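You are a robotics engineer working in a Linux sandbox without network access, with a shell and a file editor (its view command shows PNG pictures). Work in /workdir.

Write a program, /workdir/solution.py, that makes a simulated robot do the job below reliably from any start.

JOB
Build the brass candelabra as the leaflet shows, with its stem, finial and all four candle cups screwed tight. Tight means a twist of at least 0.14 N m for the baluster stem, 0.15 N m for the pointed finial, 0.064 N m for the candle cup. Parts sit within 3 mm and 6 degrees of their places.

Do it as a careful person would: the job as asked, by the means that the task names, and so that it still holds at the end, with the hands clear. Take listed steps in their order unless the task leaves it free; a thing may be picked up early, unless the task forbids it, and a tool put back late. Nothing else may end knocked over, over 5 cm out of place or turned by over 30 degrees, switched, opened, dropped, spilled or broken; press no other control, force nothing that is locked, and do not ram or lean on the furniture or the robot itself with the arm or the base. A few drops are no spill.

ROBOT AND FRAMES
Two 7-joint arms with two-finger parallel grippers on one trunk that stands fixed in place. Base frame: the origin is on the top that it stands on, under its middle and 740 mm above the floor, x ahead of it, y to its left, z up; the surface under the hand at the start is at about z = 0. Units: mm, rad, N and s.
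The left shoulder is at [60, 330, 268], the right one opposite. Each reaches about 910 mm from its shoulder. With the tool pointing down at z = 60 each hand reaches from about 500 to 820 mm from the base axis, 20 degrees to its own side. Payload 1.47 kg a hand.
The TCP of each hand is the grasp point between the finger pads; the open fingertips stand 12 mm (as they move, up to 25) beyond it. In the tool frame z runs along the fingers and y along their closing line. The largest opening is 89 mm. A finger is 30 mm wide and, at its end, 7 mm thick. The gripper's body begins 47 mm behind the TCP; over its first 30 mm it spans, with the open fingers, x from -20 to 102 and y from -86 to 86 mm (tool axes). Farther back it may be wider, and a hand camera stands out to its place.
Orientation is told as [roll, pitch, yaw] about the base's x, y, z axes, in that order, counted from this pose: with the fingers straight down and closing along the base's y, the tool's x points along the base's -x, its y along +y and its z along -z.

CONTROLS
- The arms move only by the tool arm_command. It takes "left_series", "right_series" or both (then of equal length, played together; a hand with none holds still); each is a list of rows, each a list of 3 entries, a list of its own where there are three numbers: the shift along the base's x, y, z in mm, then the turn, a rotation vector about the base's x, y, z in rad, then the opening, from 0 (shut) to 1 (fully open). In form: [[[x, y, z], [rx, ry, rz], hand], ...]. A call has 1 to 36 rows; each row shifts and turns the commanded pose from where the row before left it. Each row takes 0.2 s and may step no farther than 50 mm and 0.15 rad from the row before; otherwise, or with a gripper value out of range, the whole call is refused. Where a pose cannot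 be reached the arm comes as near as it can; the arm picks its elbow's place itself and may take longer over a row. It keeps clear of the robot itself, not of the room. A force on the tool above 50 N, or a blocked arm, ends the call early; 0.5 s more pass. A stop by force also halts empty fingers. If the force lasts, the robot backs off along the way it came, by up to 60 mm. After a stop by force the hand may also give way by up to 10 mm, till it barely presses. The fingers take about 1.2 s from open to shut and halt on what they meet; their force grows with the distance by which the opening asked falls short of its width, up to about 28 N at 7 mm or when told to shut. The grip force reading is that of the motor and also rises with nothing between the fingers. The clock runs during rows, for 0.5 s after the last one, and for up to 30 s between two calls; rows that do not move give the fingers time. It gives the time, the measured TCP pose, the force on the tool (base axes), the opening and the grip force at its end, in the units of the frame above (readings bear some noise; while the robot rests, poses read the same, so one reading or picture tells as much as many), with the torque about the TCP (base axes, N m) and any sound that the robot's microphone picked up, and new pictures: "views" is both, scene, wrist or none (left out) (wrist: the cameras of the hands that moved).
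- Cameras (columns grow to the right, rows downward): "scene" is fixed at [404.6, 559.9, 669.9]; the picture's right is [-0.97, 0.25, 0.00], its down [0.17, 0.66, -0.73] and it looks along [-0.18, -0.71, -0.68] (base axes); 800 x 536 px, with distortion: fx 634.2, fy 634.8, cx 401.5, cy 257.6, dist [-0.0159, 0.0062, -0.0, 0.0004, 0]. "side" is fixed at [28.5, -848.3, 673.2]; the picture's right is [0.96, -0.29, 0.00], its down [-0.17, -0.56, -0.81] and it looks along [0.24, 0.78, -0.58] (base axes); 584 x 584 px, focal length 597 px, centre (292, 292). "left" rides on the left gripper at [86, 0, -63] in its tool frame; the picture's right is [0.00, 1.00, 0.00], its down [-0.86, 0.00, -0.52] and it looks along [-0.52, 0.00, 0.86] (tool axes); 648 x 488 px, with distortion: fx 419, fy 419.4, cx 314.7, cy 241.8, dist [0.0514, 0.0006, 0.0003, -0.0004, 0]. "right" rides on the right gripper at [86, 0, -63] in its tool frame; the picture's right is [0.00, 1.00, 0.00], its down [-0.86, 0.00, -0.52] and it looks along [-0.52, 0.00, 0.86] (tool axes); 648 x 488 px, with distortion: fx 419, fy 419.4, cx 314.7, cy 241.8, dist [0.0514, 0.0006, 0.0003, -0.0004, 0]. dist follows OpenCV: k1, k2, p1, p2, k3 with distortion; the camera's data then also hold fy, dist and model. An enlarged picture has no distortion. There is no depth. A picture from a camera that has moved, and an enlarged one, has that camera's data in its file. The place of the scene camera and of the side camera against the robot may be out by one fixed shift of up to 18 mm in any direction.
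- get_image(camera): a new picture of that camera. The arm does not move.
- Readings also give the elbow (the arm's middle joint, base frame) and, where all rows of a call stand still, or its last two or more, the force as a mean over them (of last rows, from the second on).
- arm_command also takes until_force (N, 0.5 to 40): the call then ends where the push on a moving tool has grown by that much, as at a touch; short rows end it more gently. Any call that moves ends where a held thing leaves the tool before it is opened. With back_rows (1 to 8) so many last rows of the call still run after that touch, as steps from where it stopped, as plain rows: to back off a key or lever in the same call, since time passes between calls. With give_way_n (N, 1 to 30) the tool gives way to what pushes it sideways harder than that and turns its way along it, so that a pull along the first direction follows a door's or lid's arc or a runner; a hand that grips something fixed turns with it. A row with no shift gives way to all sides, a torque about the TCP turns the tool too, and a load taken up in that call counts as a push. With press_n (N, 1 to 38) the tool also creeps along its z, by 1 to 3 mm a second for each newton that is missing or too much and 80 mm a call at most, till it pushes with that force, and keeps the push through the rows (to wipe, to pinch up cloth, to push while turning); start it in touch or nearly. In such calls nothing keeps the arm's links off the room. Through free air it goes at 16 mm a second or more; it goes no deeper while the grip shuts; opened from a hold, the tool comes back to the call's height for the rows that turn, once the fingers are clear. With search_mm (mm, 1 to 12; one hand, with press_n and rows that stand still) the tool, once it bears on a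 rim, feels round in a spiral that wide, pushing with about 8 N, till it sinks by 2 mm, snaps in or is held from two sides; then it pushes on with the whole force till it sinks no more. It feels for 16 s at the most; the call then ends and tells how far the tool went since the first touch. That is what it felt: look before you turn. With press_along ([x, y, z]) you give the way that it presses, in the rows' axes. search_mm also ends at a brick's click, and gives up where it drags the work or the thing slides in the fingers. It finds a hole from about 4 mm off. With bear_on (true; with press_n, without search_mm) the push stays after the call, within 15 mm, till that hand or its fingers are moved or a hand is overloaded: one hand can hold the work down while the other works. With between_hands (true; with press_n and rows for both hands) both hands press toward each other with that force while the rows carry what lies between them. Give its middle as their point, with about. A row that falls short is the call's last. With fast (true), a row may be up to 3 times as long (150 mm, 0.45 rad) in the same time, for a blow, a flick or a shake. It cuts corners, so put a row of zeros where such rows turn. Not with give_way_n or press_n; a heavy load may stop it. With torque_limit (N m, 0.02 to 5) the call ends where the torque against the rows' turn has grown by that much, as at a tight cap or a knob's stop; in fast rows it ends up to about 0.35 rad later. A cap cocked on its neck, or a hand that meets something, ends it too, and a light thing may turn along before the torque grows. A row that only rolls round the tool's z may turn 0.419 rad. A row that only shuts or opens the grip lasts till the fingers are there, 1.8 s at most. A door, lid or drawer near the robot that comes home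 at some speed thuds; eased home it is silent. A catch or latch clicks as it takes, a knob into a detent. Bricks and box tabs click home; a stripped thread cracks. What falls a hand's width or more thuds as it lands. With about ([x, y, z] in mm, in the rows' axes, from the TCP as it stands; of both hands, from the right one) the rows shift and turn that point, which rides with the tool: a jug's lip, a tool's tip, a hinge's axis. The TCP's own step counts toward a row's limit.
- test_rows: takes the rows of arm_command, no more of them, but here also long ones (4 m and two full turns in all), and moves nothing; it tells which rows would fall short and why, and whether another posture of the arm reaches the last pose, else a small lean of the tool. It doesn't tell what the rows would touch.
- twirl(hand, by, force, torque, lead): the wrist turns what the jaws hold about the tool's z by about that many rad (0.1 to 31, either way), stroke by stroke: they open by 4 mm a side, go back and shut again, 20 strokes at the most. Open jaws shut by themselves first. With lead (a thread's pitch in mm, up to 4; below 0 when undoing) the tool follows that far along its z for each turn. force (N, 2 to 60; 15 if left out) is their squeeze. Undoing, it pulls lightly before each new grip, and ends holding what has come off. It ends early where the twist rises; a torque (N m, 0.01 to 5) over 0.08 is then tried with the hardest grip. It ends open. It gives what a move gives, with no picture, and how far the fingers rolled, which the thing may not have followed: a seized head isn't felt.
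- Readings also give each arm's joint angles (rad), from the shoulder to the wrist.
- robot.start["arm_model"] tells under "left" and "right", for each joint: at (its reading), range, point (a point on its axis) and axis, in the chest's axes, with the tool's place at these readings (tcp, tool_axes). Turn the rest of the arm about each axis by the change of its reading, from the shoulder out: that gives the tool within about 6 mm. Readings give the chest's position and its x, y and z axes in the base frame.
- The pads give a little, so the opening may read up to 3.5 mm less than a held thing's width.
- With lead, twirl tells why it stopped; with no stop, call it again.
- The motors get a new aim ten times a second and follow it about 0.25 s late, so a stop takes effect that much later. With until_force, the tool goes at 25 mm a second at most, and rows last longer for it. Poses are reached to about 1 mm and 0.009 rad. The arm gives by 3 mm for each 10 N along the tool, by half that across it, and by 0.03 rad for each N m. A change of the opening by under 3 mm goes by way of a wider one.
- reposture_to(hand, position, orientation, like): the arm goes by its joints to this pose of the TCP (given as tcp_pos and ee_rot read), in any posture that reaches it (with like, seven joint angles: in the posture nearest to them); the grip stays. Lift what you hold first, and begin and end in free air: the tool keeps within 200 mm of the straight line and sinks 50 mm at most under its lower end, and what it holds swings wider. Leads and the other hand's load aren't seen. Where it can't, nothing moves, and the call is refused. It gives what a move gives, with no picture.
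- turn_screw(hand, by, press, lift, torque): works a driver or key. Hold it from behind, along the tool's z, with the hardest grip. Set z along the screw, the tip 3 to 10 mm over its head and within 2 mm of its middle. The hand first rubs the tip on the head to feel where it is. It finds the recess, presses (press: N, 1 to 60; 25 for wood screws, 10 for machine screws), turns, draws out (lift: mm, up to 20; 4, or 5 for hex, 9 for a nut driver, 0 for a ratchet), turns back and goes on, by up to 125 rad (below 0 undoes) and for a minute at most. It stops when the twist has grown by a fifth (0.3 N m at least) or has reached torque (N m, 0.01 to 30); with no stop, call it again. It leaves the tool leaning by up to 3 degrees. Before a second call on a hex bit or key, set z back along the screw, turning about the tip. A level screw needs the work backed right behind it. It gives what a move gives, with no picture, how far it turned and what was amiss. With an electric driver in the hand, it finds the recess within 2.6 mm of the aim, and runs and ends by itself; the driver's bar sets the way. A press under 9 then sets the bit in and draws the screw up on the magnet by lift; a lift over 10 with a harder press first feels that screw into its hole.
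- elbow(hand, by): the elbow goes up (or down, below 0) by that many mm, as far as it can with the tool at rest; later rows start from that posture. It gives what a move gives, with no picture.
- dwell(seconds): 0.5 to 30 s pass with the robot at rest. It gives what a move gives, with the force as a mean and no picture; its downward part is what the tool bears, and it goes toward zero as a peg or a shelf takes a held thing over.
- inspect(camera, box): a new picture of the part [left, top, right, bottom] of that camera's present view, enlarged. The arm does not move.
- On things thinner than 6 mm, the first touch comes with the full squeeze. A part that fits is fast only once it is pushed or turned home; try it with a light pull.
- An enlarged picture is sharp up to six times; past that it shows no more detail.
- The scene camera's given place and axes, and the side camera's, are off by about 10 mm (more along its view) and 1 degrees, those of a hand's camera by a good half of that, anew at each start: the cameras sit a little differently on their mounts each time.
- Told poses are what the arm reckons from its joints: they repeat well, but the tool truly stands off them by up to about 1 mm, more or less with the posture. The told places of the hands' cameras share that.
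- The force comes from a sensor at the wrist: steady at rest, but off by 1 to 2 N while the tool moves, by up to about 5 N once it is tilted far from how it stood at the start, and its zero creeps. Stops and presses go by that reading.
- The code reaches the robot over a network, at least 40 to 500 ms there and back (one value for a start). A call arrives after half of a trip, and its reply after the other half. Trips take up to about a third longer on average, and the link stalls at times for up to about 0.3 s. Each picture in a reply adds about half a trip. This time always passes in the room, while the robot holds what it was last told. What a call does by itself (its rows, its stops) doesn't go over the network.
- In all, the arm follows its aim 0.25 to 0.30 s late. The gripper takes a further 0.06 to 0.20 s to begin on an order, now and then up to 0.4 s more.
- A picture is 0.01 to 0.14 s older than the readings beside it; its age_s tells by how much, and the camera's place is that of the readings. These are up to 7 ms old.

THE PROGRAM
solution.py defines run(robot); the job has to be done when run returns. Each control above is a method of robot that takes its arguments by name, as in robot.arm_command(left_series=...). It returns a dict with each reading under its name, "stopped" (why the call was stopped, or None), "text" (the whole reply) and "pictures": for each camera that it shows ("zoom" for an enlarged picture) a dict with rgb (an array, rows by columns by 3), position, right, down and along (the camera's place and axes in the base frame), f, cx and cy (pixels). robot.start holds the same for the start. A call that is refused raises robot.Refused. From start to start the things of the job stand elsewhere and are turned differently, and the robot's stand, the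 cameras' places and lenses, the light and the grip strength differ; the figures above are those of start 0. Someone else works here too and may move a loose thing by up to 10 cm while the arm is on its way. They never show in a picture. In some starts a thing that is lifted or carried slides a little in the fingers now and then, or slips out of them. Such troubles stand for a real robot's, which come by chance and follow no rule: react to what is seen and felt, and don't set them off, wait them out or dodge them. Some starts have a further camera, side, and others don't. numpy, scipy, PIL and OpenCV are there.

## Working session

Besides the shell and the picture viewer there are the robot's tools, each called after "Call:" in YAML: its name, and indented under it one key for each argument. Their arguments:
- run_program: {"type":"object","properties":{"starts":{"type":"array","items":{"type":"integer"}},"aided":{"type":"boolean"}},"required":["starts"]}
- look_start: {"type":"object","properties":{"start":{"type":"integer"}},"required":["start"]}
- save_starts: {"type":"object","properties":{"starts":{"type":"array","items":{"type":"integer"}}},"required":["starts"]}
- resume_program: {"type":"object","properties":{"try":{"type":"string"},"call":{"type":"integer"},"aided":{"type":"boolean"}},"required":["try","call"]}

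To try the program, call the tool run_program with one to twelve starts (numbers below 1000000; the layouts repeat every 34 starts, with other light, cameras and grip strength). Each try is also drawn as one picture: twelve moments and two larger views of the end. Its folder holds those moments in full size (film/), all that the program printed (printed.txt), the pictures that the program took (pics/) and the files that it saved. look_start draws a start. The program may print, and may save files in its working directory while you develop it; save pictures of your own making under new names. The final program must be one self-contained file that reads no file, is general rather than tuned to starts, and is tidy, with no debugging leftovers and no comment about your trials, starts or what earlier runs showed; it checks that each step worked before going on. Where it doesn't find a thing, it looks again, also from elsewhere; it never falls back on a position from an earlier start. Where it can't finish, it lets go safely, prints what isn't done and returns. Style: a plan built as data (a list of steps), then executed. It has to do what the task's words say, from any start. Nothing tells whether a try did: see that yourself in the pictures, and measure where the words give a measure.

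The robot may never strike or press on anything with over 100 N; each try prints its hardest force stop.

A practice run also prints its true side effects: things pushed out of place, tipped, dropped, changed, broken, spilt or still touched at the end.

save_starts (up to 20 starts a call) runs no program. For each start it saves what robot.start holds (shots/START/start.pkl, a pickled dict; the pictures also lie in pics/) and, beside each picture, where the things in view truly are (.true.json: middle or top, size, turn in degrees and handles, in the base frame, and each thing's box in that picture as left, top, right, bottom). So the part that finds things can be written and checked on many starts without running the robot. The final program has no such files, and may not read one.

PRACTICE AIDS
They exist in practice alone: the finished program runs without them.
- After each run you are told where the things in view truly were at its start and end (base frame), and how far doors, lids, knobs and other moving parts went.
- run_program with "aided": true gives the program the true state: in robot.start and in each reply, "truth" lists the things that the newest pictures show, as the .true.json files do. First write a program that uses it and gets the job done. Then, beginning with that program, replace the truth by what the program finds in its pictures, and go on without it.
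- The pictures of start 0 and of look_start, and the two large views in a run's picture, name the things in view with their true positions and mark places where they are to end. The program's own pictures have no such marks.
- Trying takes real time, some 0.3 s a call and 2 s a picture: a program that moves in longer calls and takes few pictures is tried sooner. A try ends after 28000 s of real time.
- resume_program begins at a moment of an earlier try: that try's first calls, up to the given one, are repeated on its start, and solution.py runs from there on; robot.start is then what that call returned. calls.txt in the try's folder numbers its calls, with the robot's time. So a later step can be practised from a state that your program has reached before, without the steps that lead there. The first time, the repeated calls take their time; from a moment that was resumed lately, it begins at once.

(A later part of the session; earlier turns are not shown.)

```bash
cd /workdir && cat src/g_ground.py src/h_hand.py
```

```text
# ---------------------------------------------------------------- everything else on the table

POSTS = (((60, 330), 50, 330), ((60, -330), 50, 330), ((0, 0), 52, 330))  # the robot's own: place, radius, height
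LEAFLET_SLOPE = 1.8  # the leaflets stand at the back, leaning away from the robot


def plane_sweep(views, levels, step):
    """For each level and cell: how many views see it, the share that see bare table through it, and how their colours differ."""
    images = []
    for view in views:
        table, light = view.table(), np.log(cv2.GaussianBlur(np.float32(view.rgb[..., 1]), (0, 0), 1.2) + 6)
        light -= np.median(light[table > 0.5]) if table.mean() > 0.02 else np.median(light)
        colour = np.dstack([cv2.GaussianBlur(view.hues(), (0, 0), 1) * np.float32([3, 2]),
                            3.1 * light - 2.5 * cv2.GaussianBlur(light, (0, 0), 4)])
        image = np.dstack([colour, (colour ** 2).sum(2), table, np.ones_like(table)]) * view.lens.beside_fingers[..., None]
        images.append(cv2.resize(image, None, fx=0.5, fy=0.5, interpolation=cv2.INTER_AREA))
    result = []
    for height in levels:
        total = sum(laid_flat(view, image, height, step) for view, image in zip(views, images))
        count = np.maximum(total[..., 5], 1)
        spread = (total[..., 3] - (total[..., :3] ** 2).sum(2) / count + 0.15) / np.maximum(count - 1, 0.3)
        result.append((count, total[..., 4] / count, cv2.blur(np.sqrt(np.maximum(spread, 0)), (3, 3))))
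    return np.moveaxis(result, 1, 0)


class Ground:
    """A height map of what stands on the table besides the parts."""

    STEP = 4.0

    def __init__(self, views, parts):
        levels = np.r_[0:60:4, 60:270:8]
        count, bare, spread = plane_sweep(views, levels, self.STEP)
        solid = np.cumprod((bare[1:] < 0.15) & (count[1:] > 1.5), axis=0).sum(0)
        hull = ndimage.median_filter(levels[np.cumprod(bare[1:] < 0.15, axis=0).sum(0)], 3)
        spread += 0.0002 * levels[:, None, None] + (np.arange(len(levels))[:, None, None] > solid)
        heights = ndimage.median_filter(levels[np.where(spread.min(0) < 0.45, spread.argmin(0), solid)], 3)
        tall = ndimage.binary_dilation(cv2.blur(np.float32(heights > 80), (15, 15)) > 0.3, iterations=6)
        self.places = grid(*map(np.arange, heights.shape)) * self.STEP + WORK_AREA[0]
        leaflets = ndimage.binary_dilation(tall, iterations=12) & (self.places[..., 0] > 400) & ndimage.binary_opening(hull > 4, iterations=6)
        leaflets = ndimage.binary_dilation(np.cumsum(ndimage.binary_dilation(leaflets, np.ones((1, 7))), axis=0) > 0)
        slopes = np.minimum(LEAFLET_SLOPE * self.STEP * (np.cumsum(leaflets, axis=0) + 0.5), levels[-1])
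        heights = np.where(leaflets, slopes, np.where(tall, hull, heights))

        covered = cKDTree(np.concatenate([part.skin[:, :2] for part in parts] + [[(-1e3, 0)]])).query(self.places)[0] < 7
        heights = heights[tuple(ndimage.distance_transform_edt(covered, return_distances=False, return_indices=True))]
        self.heights = np.where(covered, ndimage.minimum_filter(heights, 3), heights)
        unsure = (count[0] < 2.5) | (self.places[..., 0] < 10)
        for place, radius, _ in POSTS:
            unsure |= apart(self.places, place) < radius + 30
        self.heights[unsure] = 0
        border = np.pad(np.zeros_like(unsure[:-1, 1:-1]), ((0, 1), (1, 1)), constant_values=True)
        self.room = self.STEP * ndimage.distance_transform_edt(~(border | unsure | ndimage.binary_opening(self.heights > 2)))
        self.elbow_room = self.STEP * ndimage.distance_transform_edt(~(border | ndimage.binary_opening(self.heights > 130, iterations=2)))
        lowest = ndimage.minimum_filter(self.heights, 3)
        self.points = np.concatenate([np.insert(self.places[(self.heights >= z) & (lowest <= z)], 2, z, 1)[::1 if z < 50 else 3]
                                      for z in levels[2:]])

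    def at(self, values, places):
        index = np.moveaxis((np.asarray(places)[..., :2] - WORK_AREA[0]) / self.STEP, -1, 0)
        return ndimage.map_coordinates(values, index, order=0, mode="nearest")


# ---------------------------------------------------------------- one arm with its gripper and camera

FULL_GAP = 89.0


class Setback(Exception):
    """A step did not work out, and may be tried again."""


class Lost(Setback):
    """Things are not where they were taken to be, and have to be looked for anew."""


def fingertip(gap):
    """How far the fingertips stand beyond the TCP."""
    return np.interp(gap, (0, 30, 48, 56, 70, 89), (25, 24.5, 22.5, 21.5, 18, 12))


def gripper_boxes(gap):
    """Boxes (lowest and highest corners) that hold the gripper, in the tool's frame folded onto y > 0; the fingers come first."""
    pad, tip = gap / 2, fingertip(gap)
    return np.float32([[(-15, pad, tip - 8), (15, pad + 8, tip)], [(-16, pad, tip - 44), (16, pad + 14, tip - 8)],
                       [(-15, pad, -35), (15, pad + 26, tip - 44)], [(-15, 8, -75), (15, 55 + 0.35 * gap, -35)],
                       [(-22, -1, -80), (22, 54, -45)], [(-38, -1, -165), (38, 54, -80)], [(-42, -1, -260), (42, 42, -165)],
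                       [(72, -1, -104), (112, 17, -60)], [(36, -1, -130), (80, 16, -88)], [(-58, -1, -125), (-33, 16, -79)]])


def gripper_points(gap, spacing, boxes=slice(None)):
    """Points all through some of the gripper's boxes."""
    points = np.concatenate([grid(*(np.linspace(a, b, int((b - a) / spacing) + 2) for a, b in zip(low, high))).reshape(-1, 3)
                             for low, high in gripper_boxes(gap)[boxes]])
    return np.concatenate([points, points * [1, -1, 1]])


def between(start, end, count):
    """Poses evenly spaced from one pose (left out) to another."""
    shares = np.arange(1, count + 1)[:, None] / count
    frames = np.tile(np.eye(4), (count, 1, 1))
    frames[:, :3, 3] = start[:3, 3] + shares * (end - start)[:3, 3]
    frames[:, :3, :3] = turn(shares * rotation_vector(end[:3, :3] @ start[:3, :3].T)) @ start[:3, :3]
    return frames


def rows_through(frames, step):
    rows = []
    for start, end in itertools.pairwise(frames):
        shift, twist = (end - start)[:3, 3], rotation_vector(end[:3, :3] @ start[:3, :3].T)
        count = int(max(length(shift) / step, length(twist) / 0.14)) + 1
        rows += [(shift / count, twist / count)] * count
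    return rows


class Hand:
    STILL = (np.zeros(3), np.zeros(3))

    def __init__(self, robot, side):
        self.robot, self.side, self.outward = robot, side, 1 if side == "left" else -1
        self.chain, self.lens = Chain(robot.start, side), Lens()
        self.opening, self.parked, self.presents = 1.0, False, False
        self.held, self.hold, self.pinch = None, None, None  # the part in the fingers, its pose in the tool's frame, and where it is held
        self.way_out = []  # the places by which the hand came down
        self.read(robot.start)

    def read(self, reply):
        position, angles, self.force, self.torque, self.gap, self.joints = (
            np.array(reply[f"{self.side}_{name}"], float)
            for name in ("tcp_pos", "ee_rot", "force", "wrist_torque", "finger_gap", "joint angles"))
        self.tool = pose(position, Rotation.from_euler("xyz", angles).as_matrix() @ TOOL_DOWN)
        self.stopped = reply.get("stopped")
        if self.held:
            self.held.frame = self.tool @ self.hold
        trace(self, reply)  # DEV

    def series(self, rows):
        return {f"{self.side}_series": [[shift.tolist(), twist.tolist(), self.opening] for shift, twist in rows]}

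    def command(self, rows, **options):
        """Plays the rows (shift, turn); tells whether they ran to their end."""
        self.parked = False
        for first in range(0, len(rows), 36):
            self.read(self.robot.arm_command(**self.series(rows[first:first + 36]), **options))
            self.check_hold()
            if self.stopped:
                return False
        return True

    def check_hold(self):
        stopped = self.stopped
        if self.held and stopped and "changed by" not in stopped and "torque" not in stopped:
            self.read(self.robot.dwell(seconds=1.2))
            self.stopped = stopped
        if self.held and self.gap < 2.5:
            kind, self.held, self.presents = self.held.kind, None, False
            raise Lost(f"the {kind} has slipped out of the fingers")

    def move(self, *frames, step=45.0, guard=None, settle=0):
        """Goes through the poses in straight lines; with a guard (N), a touch ends the move. Tells whether it arrived."""
        options = {"until_force": guard} if guard else {}
        ran = self.command(rows_through([self.tool, *frames], step) + [self.STILL] * settle, **options)
        if ran and not self.is_at(frames[-1]):
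            ran = self.command(rows_through([self.tool, frames[-1]], 5) + [self.STILL], until_force=guard or 6)
        return ran and self.is_at(frames[-1])

    def go(self, *frames, **options):
        if not self.move(*frames, **options):
            raise Setback(f"the {self.side} hand did not get there ({self.stopped or 'out of reach'})")

    def is_at(self, frame):
        return length((frame - self.tool)[:3, 3]) < 4 and length(rotation_vector(frame[:3, :3] @ self.tool[:3, :3].T)) < 0.04

    def can_move(self, *frames):
        rows = rows_through([self.tool, *frames], 45)
        if len(rows) > 36:
            rows = [((end - start)[:3, 3], rotation_vector(end[:3, :3] @ start[:3, :3].T))
                    for start, end in itertools.pairwise([self.tool, *frames])]
        text = self.robot.test_rows(**self.series(rows))["text"]
        note("test", text[:200])  # DEV
        return "fall short" not in text

    def swing(self, frame, joints):
        """Goes to a pose by the joints; tells whether it arrived."""
        self.parked = False
        angles = Rotation.from_matrix(frame[:3, :3] @ TOOL_DOWN).as_euler("xyz")
        try:
            self.read(self.robot.reposture_to(hand=self.side, position=frame[:3, 3].tolist(), orientation=angles.tolist(),
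                                              like=joints.tolist()))
        except self.robot.Refused as refusal:
            note("refused", refusal)  # DEV
            return False
        self.check_hold()
        return self.is_at(frame)

    def set_gap(self, gap):
        self.opening = float(np.clip(gap / FULL_GAP, 0, 1))
        self.command([self.STILL])

    def let_go(self, gap):
        self.held, self.presents = None, False
        self.set_gap(gap)

    def roll(self, by, step=0.41, axis=None, lift=0.0, **options):
        """Rolls the tool about its z or another axis, rising by `lift` meanwhile."""
        axis, count = self.tool[:3, 2] if axis is None else axis, int(abs(by) / step) + 1
        return self.command([(Z * lift / count, axis * by / count)] * count + [self.STILL], **options)

    def roll_room(self, way):
        """How far the last joint can roll the tool about its z (way 1) or back (way -1)."""
        _, _, axes = self.chain.forward(self.joints[None])
        way *= np.sign(axes[0, 6] @ self.tool[:3, 2])
        return float(self.chain.limits[1, 6] - way * self.joints[6])

    def view(self, point=None, radius=None):
        """A picture of the hand's camera, enlarged round a point if one is given."""
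        if point is None:
            return View(self.robot.get_image(camera=self.side)["pictures"][self.side], self.lens, self.tool[:3, 3])
        whole = self.robot.start["pictures"][self.side]
        local, size = apply(inverse(self.tool @ CAMERA_ON_TOOL @ self.lens.mount), point), np.array(whole["rgb"].shape[1::-1])
        middle = local[:2] / max(local[2], 1) * whole["f"] + (whole["cx"], whole["cy"])
        half = size / 2 * np.clip(2 * radius * whole["f"] / max(local[2], 1) / size[1], 1 / 6, 1)
        middle = np.clip(middle, half, size - half)
        box = np.round([*(middle - half), *(middle + half)]).astype(int).tolist()
        return View(self.robot.inspect(camera=self.side, box=box)["pictures"]["zoom"], self.lens, self.tool[:3, 3])

    def surface(self, spacing, boxes=slice(None)):
        return apply(self.tool, gripper_points(float(self.gap), spacing, boxes))
```

```bash
cd /workdir && cat src/i_plan.py src/j_bench.py
```

```text
# ---------------------------------------------------------------- planning grasps and routes

SAFE_HEIGHT = 330.0
STEPS_ROUND = np.arange(24) * np.pi / 12


@dataclass(frozen=True)
class Pinch:
    """Where the pads may close on a part: across the axis through a point, the fingertips reaching `depth` past it."""
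    point: tuple
    width: float
    depth: float
    axis: tuple = (0, 0, 1)
    closing: tuple = None  # the line along which they close, unless the part is round there
    cost: float = 0.0
    firm: bool = True  # lets the part be fitted; other pinches only serve to move it or hand it over
    aside: float = 0.0  # how far below the middle of leaning pads the point lies


PINCHES = {
    "foot": [Pinch((0, 0, 42), 7.6, 6.5), Pinch((0, 0, 43), 7.6, 4, cost=2, aside=9)],
    "stem": [Pinch((0, 0, 104), 26, 26), Pinch((0, 0, 42), 29.6, 9, cost=3), Pinch((0, 0, 44), 29.6, 6, cost=1, firm=False, aside=5)],
    "hub": [Pinch((0, 0, 9), 55.8, 5), Pinch((0, 0, 12), 55.8, 5, cost=2, aside=7)],
    "finial": [Pinch((0, 0, 41), 23.6, 10), Pinch((0, 0, 41), 23.6, 6, cost=1), Pinch((0, 0, 41), 23.6, 5, cost=1, firm=False, aside=7)],
    "pan": [Pinch((0, 0, 9), 47.5, 7), Pinch((0, 0, 9), 47.5, 3.5, cost=2), Pinch((0, 0, 9), 47.5, 4, cost=3, aside=7),
            Pinch((0, 0, 6), 47.5, 2, cost=3, firm=False)],
    "cup": [Pinch((0, 0, 33), 28, 13), Pinch((0, 0, 30), 27, 8, cost=1), Pinch((0, 0, 30), 27, 6, cost=1, firm=False, aside=5),
            Pinch((0, 0, 22), 27, 5, cost=2, firm=False, aside=-5)],
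    "arm": [Pinch((24, 0, 26), 8.6, 7.5, closing=(0, 1, 0)), Pinch((21, 0, 28.5), 8.6, 3.5, closing=(0, 1, 0), cost=1.5),
            Pinch((10, 0, 27), 11, 7, closing=(0, 1, 0), cost=1.5), Pinch((32, 0, 18), 8.6, 4, axis=(0.68, 0, -0.73), cost=4),
            Pinch((ARM_REACH, 0, 44.5), 20, 6.5, cost=2, firm=False), Pinch((ARM_REACH, 0, 44.5), 20, 3.5, cost=3, firm=False),
            Pinch((0, 0, -2), 8, 3, closing=(1, 0, 0), cost=0.5, firm=False),
            Pinch((0, 0, -2), 8, 0.5, closing=(1, 0, 0), cost=1.5, firm=False)],
}


@dataclass(frozen=True, eq=False)
class Grasp:
    tool: np.ndarray  # the tool's pose in the part's frame
    pinch: Pinch

    @property
    def gap(self):
        """The opening with which the fingers come and go."""
        return self.pinch.width + (11 if self.pinch.width < 15 else 14)


def box_distances(frame, gap, points):
    """The distance of each point from the fingers (first row) and from the rest of the gripper; negative within."""
    local = np.float32(apply(inverse(frame), points))
    local[:, 1] = np.abs(local[:, 1])
    boxes = gripper_boxes(gap)[:, :, None]
    distances = np.maximum(boxes[:, 0] - local, local - boxes[:, 1]).max(2)
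    return np.array([distances[:2].min(0), distances[2:].min(0)])


def grasps_of(part):
    """Every grasp on a part in which only the pads meet it; on a part that lies, one of them comes straight from above."""
    grasps, up, lies = [], part.frame[2, :3], np.sin(part.tilt) > 0.3
    for pinch in PINCHES[part.kind]:
        axis = unit(np.array(pinch.axis, float))
        first = np.array(pinch.closing, float) if pinch.closing else unit(np.cross(axis, up)) if lies else Y
        tipped = np.arctan2(np.cross(axis, up) @ first, axis @ up) if lies else 0.0
        for side, lean in itertools.product(STEPS_ROUND[::12 if pinch.closing else 1], STEPS_ROUND):
            closing = turn(axis * side) @ first
            along = turn(closing * (lean + tipped * (1 if closing @ first > 0 else -1))) @ -axis
            across = np.cross(closing, along)
            tcp = pinch.point - along * (fingertip(pinch.width) - pinch.depth) + across * pinch.aside * np.sign(across @ up)
            grasp = Grasp(pose(tcp, np.c_[across, closing, along]), pinch)
            if along @ up < -0.45 and box_distances(grasp.tool, grasp.gap, part.shape.skin).min() > 1.5:
                grasps.append(grasp)
    return grasps


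def lean_of(tools):
    return np.arccos(np.clip(-tools[..., 2, 2], -1, 1))


def lean_cost(tools):
    """An upright tool is best; of a leaning one, the camera should be on top."""
    return 1.5 * lean_of(tools) + 1.5 * lean_of(tools) ** 2 + 2 * np.maximum(0, -tools[..., 2, 0])


@dataclass
class Goal:
    """Where a part is to go: any of some poses, each with a cost."""
    frames: list
    suits: Callable  # tells for a grasp which of the tool's poses there will do
    costs: np.ndarray = 0.0
    depth: float = 0.0  # how far the part goes down over a stud or into a hole
    lean_weight: float = 0.6

    def tool_costs(self, grasp):
        ends = np.array(self.frames) @ grasp.tool
        return np.where(self.suits(grasp, ends), self.costs + self.lean_weight * lean_cost(ends), np.inf)


@dataclass
class Route:
    """The way down to a tool pose: from a gate in free air, by a pose to look from."""
    hand: Hand
    gate: np.ndarray
    hover: np.ndarray
    end: np.ndarray
    joints: np.ndarray  # at the gate
    cost: float
    goal: np.ndarray = None  # the part's pose at the end


@dataclass
class Transfer:
    part: Part
    grasp: Grasp
    fetch: Route
    bring: Route
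    cost: float


class Planner:
    """Rates tool poses and routes among the ground and some solids (sets of points)."""

    def __init__(self, ground, solids, dead_ends):
        self.dead_ends = dead_ends
        posts = [np.c_[place + radius * np.c_[np.cos(STEPS_ROUND), np.sin(STEPS_ROUND)], np.full(24, z)]
                 for place, radius, height in POSTS for z in range(10, height, 12)]
        self.hard = cKDTree(np.concatenate(solids + posts))
        self.soft = cKDTree(ground.points)
        self.room = cKDTree(np.concatenate(solids + [ground.points]))

    def crowding(self, frame, gap, load=None, gap_at_end=None):
        """The cost of having the gripper (with the points of a load) at a pose; infinite where it would hit a part."""
        corners = np.concatenate([grid(*box.T).reshape(-1, 3) for box in gripper_boxes(gap)[:8]])
        corners[:8, 2] += fingertip(gap_at_end or gap) - fingertip(gap)
        heights = frame[2, 3] + corners[:, 0] * frame[2, 0] - np.abs(corners[:, 1] * frame[2, 1]) + corners[:, 2] * frame[2, 2]
        if heights[:16].min() < 1 or heights[16:].min() < 12:
            return np.inf
        cost = 0.0
        for tree, hit in ((self.hard, np.inf), (self.soft, 2.0)):
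            near = tree.data[tree.query_ball_point(apply(frame, np.array([15, 0, -100])), 175)]
            if len(near):
                margins = box_distances(frame, gap, near) - np.array([[1.0], [5.0]])
                worst = margins.min()
                cost += 2 * max(0, 1 - max(worst, 0) / 8) ** 2 + (hit * (1 + np.sum(margins < -1) / 8) if worst < 0 else 0)
            if load is not None and tree.query(apply(frame, load), distance_upper_bound=5)[0].min() < 5:
                cost += 3 * hit
        return cost

    def posture_costs(self, hand, joints):
        """The cost of each posture: its strain, and how near the links come to the table, the things on it and the robot."""
        links = hand.chain.links(joints)
        cost = hand.chain.strain(joints) + 4 * np.maximum(0, 0.3 - np.abs(joints[:, 5]))
        room = np.minimum(self.room.query(links[:, 5:], distance_upper_bound=100)[0], links[:, 5:, 2]).min(1)
        cost += np.where(room < 58, np.inf, np.maximum(0, 85 - room) / 10)
        for place, radius, height in POSTS:
            own = place[1] * hand.outward > 0
            nearest = np.hypot(apart(links[:, 8:], place), np.maximum(links[:, 8:, 2] - height, 0)).min(1)
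            needed = 150 if own else 160 if place[1] else 110
            cost += np.where(nearest < needed - 25, np.inf, np.maximum(0, needed + 15 - nearest) / 8)
        return cost

    def postures(self, hand, frames):
        """The best posture for each tool pose, and its cost."""
        joints, reached = hand.chain.solve_anew(np.array(frames))
        costs = np.full(reached.shape, np.inf)
        if reached.any():
            costs[reached] = self.posture_costs(hand, joints[reached])
        for i, frame in enumerate(frames):
            if any(side == hand.side and length((frame - end)[:3, 3]) < 40 and (frame[:3, :3] * end[:3, :3]).sum() > 1 + 2 * np.cos(width)
                   for side, end, width in self.dead_ends):
                costs[i] = np.inf
        return joints[np.arange(len(frames)), costs.argmin(1)], costs.min(1)

    def follow(self, hand, start, end, joints, gap, load=None):
        """The posture after a straight move and the move's worst cost."""
        frames = between(start, end, int(max(length((end - start)[:3, 3]) / 30, angle(start[:3, 0], end[:3, 0]) / 0.3)) + 1)
        postures = []
        for frame in frames:
            solved, reached = hand.chain.solve(frame[None], joints[None], steps=8)
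            if not reached[0] or np.abs(solved[0] - joints).max() > 0.8:
                return joints, np.inf
            joints = solved[0]
            postures.append(joints)
        return joints, self.posture_costs(hand, np.array(postures)).max() + max(self.crowding(frame, gap, load) for frame in frames)

    def route(self, hand, end, joints, gap, backs, load=None):
        """The first clear way out from a tool pose, backing off by one of the given shifts and then rising; or None."""
        for back in backs:
            hover = shifted(end, back)
            at_hover, cost = self.follow(hand, end, hover, joints, gap)
            if np.isinf(cost) or np.isinf(self.crowding(hover, gap, load)):
                continue
            rise, inward = max(SAFE_HEIGHT - hover[2, 3], 1), unit((hand.chain.shoulder - hover[:3, 3]) * [1, 1, 0])
            for shift in (rise * Z, rise * Z - 0.5 * rise * end[:3, 2] * [1, 1, 0], rise * Z + 0.5 * rise * inward, rise * Z - 0.5 * rise * inward):
                at_gate, more = self.follow(hand, hover, shifted(hover, shift), at_hover, gap, load)
                if more < cost + 4:
                    return Route(hand, shifted(hover, shift), hover, end, at_gate, max(cost, more))
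        return None

    def bring(self, hand, part, grasp, goal):
        """The cheapest route that brings a part, held with this grasp, down onto the goal; or None."""
        ends, load = np.array(goal.frames) @ grasp.tool, apply(inverse(grasp.tool), part.shape.skin[:150])
        (joints, strains), extras = self.postures(hand, ends), goal.tool_costs(grasp)
        best, tries = None, 0
        for i in np.argsort(strains + extras):
            if np.isinf(strains[i] + extras[i]) or tries > 5 or (best and strains[i] + extras[i] > best.cost - 0.5):
                break
            crowding = self.crowding(ends[i], grasp.gap, gap_at_end=grasp.pinch.width)
            if np.isfinite(crowding):
                tries += 1
                route = self.route(hand, ends[i], joints[i], grasp.gap, [(goal.depth + up) * Z for up in (55, 85, 30)], load)
                if route:
                    route.cost, route.goal = max(route.cost, strains[i] + crowding) + extras[i], goal.frames[i]
                    best = route if not best or route.cost < best.cost else best
        return best

    def transfer(self, hands, part, goal, onward=None):
        """The cheapest way to take a part to a goal, or None; onward is the planner for the way from the pick on."""
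        picks = []
        for grasp in grasps_of(part):
            at_goal = goal.tool_costs(grasp).min()
            picks.append((grasp.pinch.cost + lean_cost(part.frame @ grasp.tool) + at_goal, at_goal, grasp))
        picks = sorted((pick for pick in picks if np.isfinite(pick[0])), key=lambda pick: pick[0])
        queue, best, order = [], None, itertools.count()
        for _ in range(40):
            while picks and (not queue or picks[0][0] < queue[0][0]):
                batch, picks = picks[:48], picks[48:]
                batch = [(cost + self.crowding(part.frame @ grasp.tool, grasp.gap, gap_at_end=grasp.pinch.width), at_goal, grasp)
                         for cost, at_goal, grasp in batch]
                batch = [pick for pick in batch if np.isfinite(pick[0])]
                for hand in hands if batch else ():
                    postures = self.postures(hand, [part.frame @ grasp.tool for _, _, grasp in batch])
                    for (cost, at_goal, grasp), joints, strain in zip(batch, *postures):
                        if np.isfinite(strain):
                            heapq.heappush(queue, (cost + strain, next(order), strain, at_goal, hand, grasp, joints))
            if not queue or (best and queue[0][0] > best.cost - 1):
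                break
            cost, _, strain, at_goal, hand, grasp, joints = heapq.heappop(queue)
            end, load = part.frame @ grasp.tool, apply(inverse(grasp.tool), part.shape.skin[:150])
            fetch = self.route(hand, end, joints, grasp.gap, [-back * end[:3, 2] for back in (130, 190, 80)], load)
            bring = fetch and (onward or self).bring(hand, part, grasp, goal)
            if bring:
                cost += 0.5 * max(0, fetch.cost - strain) + bring.cost - at_goal
                best = Transfer(part, grasp, fetch, bring, cost) if not best or cost < best.cost else best
            if fetch and part.kind != "arm" and not (bring and part.kind == "hub"):
                queue = sorted(entry for entry in queue if entry[4] is not hand or entry[5].pinch is not grasp.pinch
                               or np.abs(entry[5].tool[2, :3] - grasp.tool[2, :3]).max() > 0.01)
        return best


# ---------------------------------------------------------------- the bench: what lies where, and getting about

STATIONS = (((230, 120), (480, 120), (500, 400), (300, 430)),
            ((250, 0), (420, 30), (560, 280), (420, 520), (230, 560), (280, 250)))
FOUND = 0.15  # the share of a part's edges that have to be seen where it is taken to be


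class Bench:
    """The two hands, and what they have found on the table."""

    def __init__(self, robot):
        self.robot, self.hands = robot, [Hand(robot, "left"), Hand(robot, "right")]
        self.parts, self.ground, self.site, self.dead_ends = [], None, None, []
        self.surveys, self.stale = 0, True

    def loose(self, kind=None):
        return [part for part in self.parts if not part.mounted and kind in (None, part.kind)]

    def mounted(self, kind=None):
        return [part for part in self.parts if part.mounted and kind in (None, part.kind)]

    def other(self, hand):
        return self.hands[hand is self.hands[0]]

    def planner(self, without=None, givers=()):
        solids = [part.skin for part in self.parts if part is not without] + [hand.surface(5) for hand in givers]
        return Planner(self.ground, solids, self.dead_ends)

    def givers(self):
        return [hand for hand in self.hands if hand.presents]

    def rise(self, hand):
        """Takes the hand up into free air, the way it came."""
        places = hand.way_out or [np.r_[hand.tool[:2, 3], SAFE_HEIGHT - 15]]
        frames, hand.way_out = [pose(place, hand.tool[:3, :3]) for place in places if place[2] > hand.tool[2, 3] + 3], []
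        if frames:
            hand.move(*frames)

    def over(self, hand, heading, reach, height):
        return tool_down(hand.chain.shoulder * [1, 1, 0] + turn(heading * Z) @ X * reach + height * Z, heading + np.pi)

    def park(self, hand):
        if not hand.parked:
            self.rise(hand)
            hand.parked = self.swing(hand, self.over(hand, hand.outward, 560, 420))

    def swing(self, hand, frame, joints=None):
        """Goes through free air to a pose, by a higher way where the direct one is not clear; tells whether it arrived."""
        joints = hand.chain.posture(frame) if joints is None else joints
        if self.swing_is_clear(hand, joints) and hand.swing(frame, joints):
            return True
        for position in (hand.tool[:3, 3], frame[:3, 3]):
            high = self.over(hand, bearing(position - hand.chain.shoulder), 400, 450)
            hand.swing(high, hand.chain.posture(high))
        return hand.swing(frame, joints)

    def swing_is_clear(self, hand, joints):
        if self.ground is None:
            return True
        frames = hand.chain.forward(np.linspace(hand.joints, joints, 14)[1:-1])[0]
        planner, load = self.planner(hand.held), apply(hand.hold, hand.held.shape.skin[:150]) if hand.held else None
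        return all(planner.crowding(frame, float(hand.gap), load) < 0.5 for frame in frames)

    def travel(self, hand, frame, joints=None):
        if not self.other(hand).presents:
            self.park(self.other(hand))
        self.rise(hand)
        return self.swing(hand, frame, joints)

    def enter(self, route):
        """Goes to a route's gate and on to its hover; tells whether the arm can get to its end."""
        hand = route.hand
        if not self.travel(hand, route.gate, route.joints) or not hand.can_move(route.hover, route.end):
            self.dead_ends.append((hand.side, route.end, 0.32))
            return False
        hand.way_out = [route.hover[:3, 3], route.gate[:3, 3]]
        hand.go(route.hover, settle=1)
        return True

    def make_room(self):
        """Brings the hands up, the left one to its own side."""
        for hand in self.hands:
            hand.move(shifted(hand.tool, max(350 - hand.tool[2, 3], 0) * Z))
        self.hands[0].move(tool_down((400, max(250, self.hands[0].tool[1, 3]), 350), 0))

    def orbit(self, hand, place, slant=np.pi / 4):
        """Four pictures from above a place, a quarter turn apart."""
        if not self.travel(hand, tool_down((*place, SAFE_HEIGHT - 10), bearing(place - hand.chain.shoulder[:2]) + slant)):
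            return []
        way, views = 1 if hand.roll_room(1) > hand.roll_room(-1) else -1, []
        for by in (0, 1, 1, 1):
            hand.roll(way * by * np.pi / 2)
            views.append(hand.view())
        return views

    def survey(self, stations):
        views = []
        for hand in sorted(self.hands, key=lambda hand: hand.parked):
            hand.set_gap(FULL_GAP)
            own = []
            for x, y in stations:
                own += self.orbit(hand, np.array([x, y * hand.outward]), np.pi / 4 + 0.25 * (self.surveys % 3 == 2))
            if hand.lens.beside_fingers is None:
                learn_table_tint(hand.lens, own)
                calibrate(hand.lens, own)
            views += own
        self.surveys += 1
        return views

    def take_stock(self):
        """Finds every part that is not yet on the candelabra, and what else stands on the table."""
        views, mounted = [], self.mounted()
        wanted = {kind: count - len(self.mounted(kind)) for kind, count in COUNTS.items()}
        for stations in STATIONS:
            views += self.survey(stations)
            if mounted:
                self.find_candelabra(views)
            self.parts = mounted + find_parts(views, wanted, mounted)
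            if len(self.parts) == sum(COUNTS.values()):
                break
        self.ground, self.stale = Ground(views, self.parts), False
        keep(self, views)  # DEV

    def find_candelabra(self, views):
        """Follows the candelabra, should it have been pushed or turned."""
        foot = self.mounted("foot")[0]
        seen = self.refit(foot, views_of(foot, views), (3, 3, 1, 0.1, 0.1, 0.1), play=0.6)
        seen = seen if seen.support > FOUND else next(iter(find_parts(views, {"foot": 1})), foot)
        self.move_candelabra((seen.frame - foot.frame)[:3, 3] * [1, 1, 0])
        marks = self.mounted("arm") or self.mounted("hub")

        def seen_turned(by):
            fits = []
            for part in marks[:2]:
                guess = Part(part.kind, turned(part.frame, by * Z, foot.centre))
                fits.append(fit(part.shape, guess.frame, views_of(guess, views)[:4], (2, 2, 1, 0.1, 0.1, 2), reach=(4, 2), play=0.6))
            more = np.mean([rotation_vector(frame[:3, :3] @ part.frame[:3, :3].T)[2] for (frame, _), part in zip(fits, marks)])
            return sum(support for _, support in fits) - 0.02 * abs(by), more

        if marks:
            self.move_candelabra(by=max(map(seen_turned, np.arange(-10, 11) * 0.075))[1])

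    def move_candelabra(self, shift=np.zeros(3), by=0.0):
        centre = self.mounted("foot")[0].centre
        for part in self.mounted():
            part.frame = shifted(turned(part.frame, by * Z, centre), shift)
        self.site = (centre + shift)[:2]

    def shot(self, hand, point, radius):
        """An enlarged picture, with what the hands put in its way."""
        view = hand.view(point, radius)
        view.screens = np.concatenate([hand.surface(1.5, slice(2))] + [other.surface(1.5, slice(4)) for other in self.givers()])
        view.load = apply(hand.held.frame, hand.held.shape.points) if hand.held else np.zeros((0, 3))
        return view

    def look(self, hand, point, radius):
        """Two enlarged pictures of a place, from either side of a roll of the tool; the last from where the hand stands."""
        home, planner = hand.tool, self.planner(hand.held, self.givers())
        load = apply(hand.hold, hand.held.shape.skin[:150]) if hand.held else None
        for by in sorted((1.55, -1.55, 0.9, -0.9), key=lambda by: (-abs(by), -hand.roll_room(np.sign(by)))):
            sweep = [home @ pose(rotation=turn(Z * by * share)) for share in (0.25, 0.5, 0.75, 1)]
            sight = apply(inverse(sweep[-1] @ CAMERA_ON_TOOL), point)
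            if (hand.roll_room(np.sign(by)) > abs(by) + 0.1 and (np.abs(sight[:2]) < sight[2] * np.array([0.6, 0.45])).all()
                    and max(planner.crowding(frame, float(hand.gap), load) for frame in sweep) < 2 and hand.can_move(sweep[-1])):
                hand.roll(by)
                first = self.shot(hand, point, radius)
                hand.roll(-by)
                break
        else:
            hand.move(shifted(home, 50 * Z), settle=1)
            first = self.shot(hand, point, radius)
            hand.move(home, settle=1)
        return [first, self.shot(hand, point, radius)]

    def refit(self, part, views, slack, **options):
        """The part as the views show it, with an eye to what hides it."""
        near = [apply(other.frame, other.shape.points) for other in self.parts
                if all(other is not hand.held for hand in self.hands) and other is not part and length(other.centre - part.centre) < 130]
        screened = [copy.copy(view) for view in views]
        for view in screened:
            view.screens = np.concatenate([view.screens, view.load, *near])
        seen = best_fit(part.kind, part.frame, screened, slack, **options)
        record(part, seen, screened)  # DEV
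        return seen

    def locate(self, hand, part):
        """Looks closely at a loose part and corrects its pose."""
        upright = part.kind != "arm" and part.tilt < 0.1 and not self.other(hand).presents
        views = self.look(hand, part.centre, 0.55 * part.shape.span + 14)
        slack = (4, 4, 2, 0.1, 0.1, 10) if upright else (4, 4, 3, 5, 5, 5)
        seen = self.refit(part, views, slack, reach=(8, 4, 2, 1))
        if seen.support < 2.3 * FOUND and part.kind == "pan" and part.centre[2] < 10:
            overturned = best_fit("pan", part.frame @ pose(10 * Z, turn(np.pi * X)), views, slack, reach=(8, 4, 2, 1))
            if overturned.support > max(seen.support, FOUND):
                part.frame = overturned.frame
                raise Setback("the pan lies the other way up")
        if seen.support < FOUND:
            raise Lost(f"the {part.kind} is no longer where it was")
        rest = min((0, PEG_TOP), key=lambda z: abs(z - seen.frame[2, 3]))
        part.frame = shifted(seen.frame, (rest - seen.frame[2, 3]) * Z) if upright and abs(rest - seen.frame[2, 3]) < 3 else seen.frame
```

```bash
cd /workdir && cat src/k_handle.py
```

```text
# ---------------------------------------------------------------- picking up, carrying and setting down

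MEETING_POINT = np.array([370.0, 0.0, 335.0])
CLEAR_OF_SITE = 190.0


def spun(frame):
    """A pose in every turn about its own z."""
    return [frame @ pose(rotation=turn(Z * by)) for by in STEPS_ROUND]


def upended(frame, axis):
    """The rotation of a pose, tipped the shortest way till its z lies along the axis."""
    return turn(unit(np.cross(frame[:3, 2], axis)) * angle(frame[:3, 2], axis)) @ frame[:3, :3]


def cramped(places):
    """The cost of working over places, for their nearness to the robot."""
    return sum(5 * ramp((220 if post[1] else 205) - apart(places, post), 0, 50) for post, _, _ in POSTS)


class Handler(Bench):
    """Moves loose parts about."""

    def pick(self, transfer):
        """Takes a part up; tells whether the arm could get to it."""
        part, grasp, hand = transfer.part, transfer.grasp, transfer.fetch.hand
        note("PICK", describe(transfer))  # DEV
        hand.opening = grasp.gap / FULL_GAP
        if not self.enter(transfer.fetch):
            return False
        planned = part.frame
        self.locate(hand, part)
        end = (part.frame if part.kind == "arm" else pose(part.frame[:3, 3], upended(planned, part.frame[:3, 2]))) @ grasp.tool
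        if np.isinf(self.planner(part, self.givers()).crowding(end, grasp.gap - 2, gap_at_end=grasp.pinch.width + 3)):
            raise Setback(f"the {part.kind} lies too near to something for that grasp")
        self.grip(hand, part, end, grasp.pinch)
        giver = self.other(hand)
        if giver.presents:
            giver.let_go(giver.pinch.width + 9)
            giver.go(shifted(giver.tool, -80 * giver.tool[:3, 2]), step=20)
            giver.way_out = []
        hand.go(shifted(hand.tool, 20 * Z), step=5)
        return True

    def grip(self, hand, part, end, pinch):
        """Goes the last of the way to a grasp and shuts the fingers on the part."""
        arrived = (hand.move(shifted(end, -35 * end[:3, 2]), guard=8, settle=1)
                   and (hand.move(end, step=6, guard=7) or hand.move(end, step=2, guard=7)))
        if not arrived:
            self.dead_ends.append((hand.side, end, 0.8))
            raise Lost(f"the hand met something on its way to the {part.kind}")
        hand.move(end, settle=1)
        hand.set_gap(0)
        if not -4.5 < hand.gap - pinch.width < 3:
            if hand.gap > 2.5:
                self.dead_ends.append((hand.side, end, 0.32))
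            hand.set_gap(max(hand.gap, pinch.width) + 12)
            raise Lost(f"the fingers did not shut on the {part.kind}")
        off = apply(inverse(end), hand.tool[:3, 3]) * [1, 0, 1]
        hand.held, hand.hold, hand.pinch = part, shifted(inverse(end) @ part.frame, -off), pinch

    def check_grasp(self, hand):
        """Looks how the part sits in the fingers, where it may have slid or turned."""
        part, axes = hand.held, hand.tool[:3, :3]
        view = self.shot(hand, part.centre - 8 * Z, 0.5 * part.shape.span + 22)
        pivot = apply(part.frame, np.array(hand.pinch.point, float))

        def seen_from(guess, reach=(4, 2, 1)):
            return Part(part.kind, *fit(part.shape, guess, [view], (2, 0.3, 3, 0.7, 3, 1), axes, reach, play=0.2))

        seen = seen_from(part.frame)
        if seen.support < 2.3 * FOUND:
            slides = itertools.product((-10, -5, 0, 5, 10), (-12, -6, 0, 6, 12, 18, 24), (-0.45, -0.3, -0.15, 0, 0.15, 0.3, 0.45))
            rough = [seen_from(shifted(turned(part.frame, by * axes[:, 1], pivot), axes @ (x, 0, z)), (4,)) for x, z, by in slides]
            others = [seen_from(guess.frame) for guess in sorted(rough, key=lambda guess: -guess.support)[:16]]
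            seen = max([seen, *others], key=lambda other: other.support * (1.25 if other is seen else 1))
        record(part, seen, [view], "hold", axes)  # DEV
        moved = (apply(seen.frame, part.shape.skin) - part.skin) @ axes * [1, 1, 0.6]
        if seen.support > FOUND and np.linalg.norm(moved, axis=1).max() > 2:
            hand.hold, part.frame = inverse(hand.tool) @ seen.frame, seen.frame

    def carry(self, hand, goal):
        """Brings the part in the hand to the hover over the goal; gives the route."""
        for _ in range(5):
            route = self.planner(hand.held).bring(hand, hand.held, Grasp(inverse(hand.hold), hand.pinch), goal)
            if not route:
                break
            note("BRING", describe(route))  # DEV
            if self.enter(route):
                self.check_grasp(hand)
                return route
        raise Setback(f"there is no way to bring the {hand.held.kind} there")

    def free_spots(self, part):
        """Flat, open places away from the site, for a part to stand on or, less gladly, to lie with room at its top for a leaning hand."""
        places, radius = self.ground.places[::5, ::5].reshape(-1, 2), part.shape.skin[:, :2].std(0).max() * 1.7
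        others = cKDTree(np.concatenate([other.skin[:, :2] for other in self.parts if other is not part] + [[(-1e3, 0)]]))
        space, room = others.query(places)[0] - radius, self.ground.at(self.ground.room, places) - radius
        costs = (cramped(places) + cramped(places - [30, 0]) + 2 * ramp(60 - space, 0, 45) + ramp(35 - room, 0, 25)
                 + 3 * ramp(170 - self.ground.at(self.ground.elbow_room, places), 0, 80) + apart(places, part.centre) / 1000
                 + 2 * ramp(CLEAR_OF_SITE + radius + 15 - apart(places, self.site), 0, 40) + 2 * ramp(places[:, 0], 480, 560)
                 + sum(0.8 * ramp(apart(places, hand.chain.shoulder), 580, 680) for hand in self.hands))
        costs[(space < 15) | (room < 8) | (apart(places, self.site) < CLEAR_OF_SITE - 25 + radius)] = 100
        laid = upended(part.frame, X) if part.kind == "cup" and part.tilt > 2.2 else part.frame[:3, :3]
        frames, frame_costs = [], []
        for _ in range(4):
            best = costs.argmin()
            for rotation, extra in [(np.eye(3), 0)] + [(laid, 4 if part.kind == "arm" else 8)] * (part.tilt > 0.3):
                points = part.shape.points @ rotation.T
                resting = pose(-np.r_[(rotation @ part.shape.middle)[:2], points[:, 2].min()], rotation)
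                for frame in spun(pose((*places[best], 0)))[::2]:
                    beyond = apply(frame @ resting, np.outer((70, 110, 150), Z))[:, :2]
                    tight = ramp(60 - np.minimum(others.query(beyond)[0], self.ground.at(self.ground.room, beyond)), 0, 60).sum()
                    frames.append(frame @ resting)
                    frame_costs.append(costs[best] + extra + tight * (extra > 4))
            costs[apart(places, places[best]) < 120] = 100
        return Goal(frames, lambda grasp, tools: lean_of(tools) < 1.1, np.array(frame_costs))

    def lower_and_release(self, hand, frame):
        """Sets the part in the hand down on the table, in this pose."""
        part = hand.held
        end = frame @ inverse(hand.hold)
        hand.go(shifted(end, 25 * Z), settle=1)
        hand.move(shifted(end, 5 * Z), step=4, guard=6)
        for _ in range(3):
            hand.move(shifted(end, -4 * Z), step=1.5, guard=4)
            if hand.tool[2, 3] < end[2, 3] + 2.5:
                break
        hand.let_go(hand.pinch.width + 12)
        part.frame = shifted(part.frame, (frame - part.frame)[2, 3] * Z)
        self.stale |= abs(hand.tool[2, 3] - end[2, 3]) > 3 or part.tilt > 0.15
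        self.rise(hand)

    def set_down(self, hand):
        self.lower_and_release(hand, self.carry(hand, self.free_spots(hand.held)).goal)

    def plan_and_pick(self, part, goal, hands=None):
        """Picks a part up so that it can be brought to the goal; gives the hand, or None."""
        for _ in range(5):
            transfer = self.planner(part, self.givers()).transfer(hands or self.hands, part, goal, self.planner(part))
            if not transfer:
                break
            if self.pick(transfer):
                return transfer.fetch.hand
        return None

    def set_aside(self, part):
        """Moves a part to a free spot; tells whether that was possible."""
        hand = self.plan_and_pick(part, self.free_spots(part))
        if hand:
            self.set_down(hand)
        return hand is not None

    def meeting(self, giver, part):
        """Where a hand holds a part out for the other one: an arm upright, by its peg or collar, or an overturned pan from below."""
        taken = apply(tool_down(np.array([24, 0, 43]), 0), gripper_points(20, 8))

        def suits(grasp, tools):
            free = box_distances(grasp.tool, grasp.pinch.width, taken).min() > 7 if part.kind == "arm" else grasp.tool[2, 2] > 0.5
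            return (free and not grasp.pinch.firm) & (tools[:, 1, 2] * giver.outward < -0.55)

        held_out = pose(MEETING_POINT, turn(X * giver.outward * np.pi / 3 * (part.kind == "pan")))
        return Goal([frame @ pose(-part.shape.middle) for frame in spun(held_out)], suits, depth=-30, lean_weight=0.1)

    def hand_over(self, giver, goal):
        """Passes the part in a hand to the other hand; gives that one."""
        giver.go(self.carry(giver, self.meeting(giver, giver.held)).goal @ inverse(giver.hold), settle=1)
        giver.presents = True
        if not self.plan_and_pick(giver.held, goal, [self.other(giver)]):
            raise Setback("the other hand cannot take the part over")
        return self.other(giver)

    def neighbours(self, part, within):
        """The loose parts within a distance of this one, the nearest first."""
        tree = cKDTree(part.skin)
        gaps = [(tree.query(other.skin)[0].min(), other) for other in self.loose() if other is not part and other.kind != "foot"]
        return [other for gap, other in sorted(gaps, key=lambda entry: entry[0]) if gap < within]

    def uncover(self, part):
        """Sets aside what leans on a part."""
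        for other in self.neighbours(part, 5):
            if other.tilt > max(part.tilt, 0.1) or other.skin[:, 2].min() > part.skin[:, 2].min() + 4:
                self.set_aside(other)

    def ways(self, part, goal):
        """The first moves by which a part may get to the goal, cheapest first: their costs, what follows, and the transfers."""
        planner, ways = self.planner(part), []

        def consider(sequel, extra, hands, first_goal):
            transfer = planner.transfer(hands, part, first_goal)
            if transfer:
                ways.append((transfer.cost + extra, sequel, transfer))

        consider("fit", 0, self.hands, goal)
        if not ways or ways[0][0] > 6:
            consider("set down", 7 if part.kind == "arm" else 3, self.hands, self.free_spots(part))
            for giver in self.hands if part.tilt > {"arm": 0.6, "pan": 2}.get(part.kind, np.inf) else ():
                consider("hand over", 2 if part.kind == "arm" else -5, [giver], self.meeting(giver, part))
        return sorted(ways, key=lambda way: way[0])

    def take(self, part, goal):
        """Gets a part into a hand, by a grasp that suits the goal; gives the hand."""
        self.uncover(part)
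        relays = 0
        for _ in range(14):
            if self.stale:
                raise Lost("a part may have moved as it was set down")
            ways = [way for way in self.ways(part, goal) if relays < 2 or way[1] != "set down"]
            if (not ways or ways[0][0] > 16) and any(self.set_aside(other) for other in self.neighbours(part, 40)):
                continue
            if not ways:
                break
            _, sequel, transfer = ways[0]
            hand = transfer.fetch.hand
            if self.pick(transfer):
                if sequel != "set down":
                    return hand if sequel == "fit" else self.hand_over(hand, goal)
                self.set_down(hand)
                relays += 1
        raise Setback(f"there is no way to take the {part.kind} there")
```

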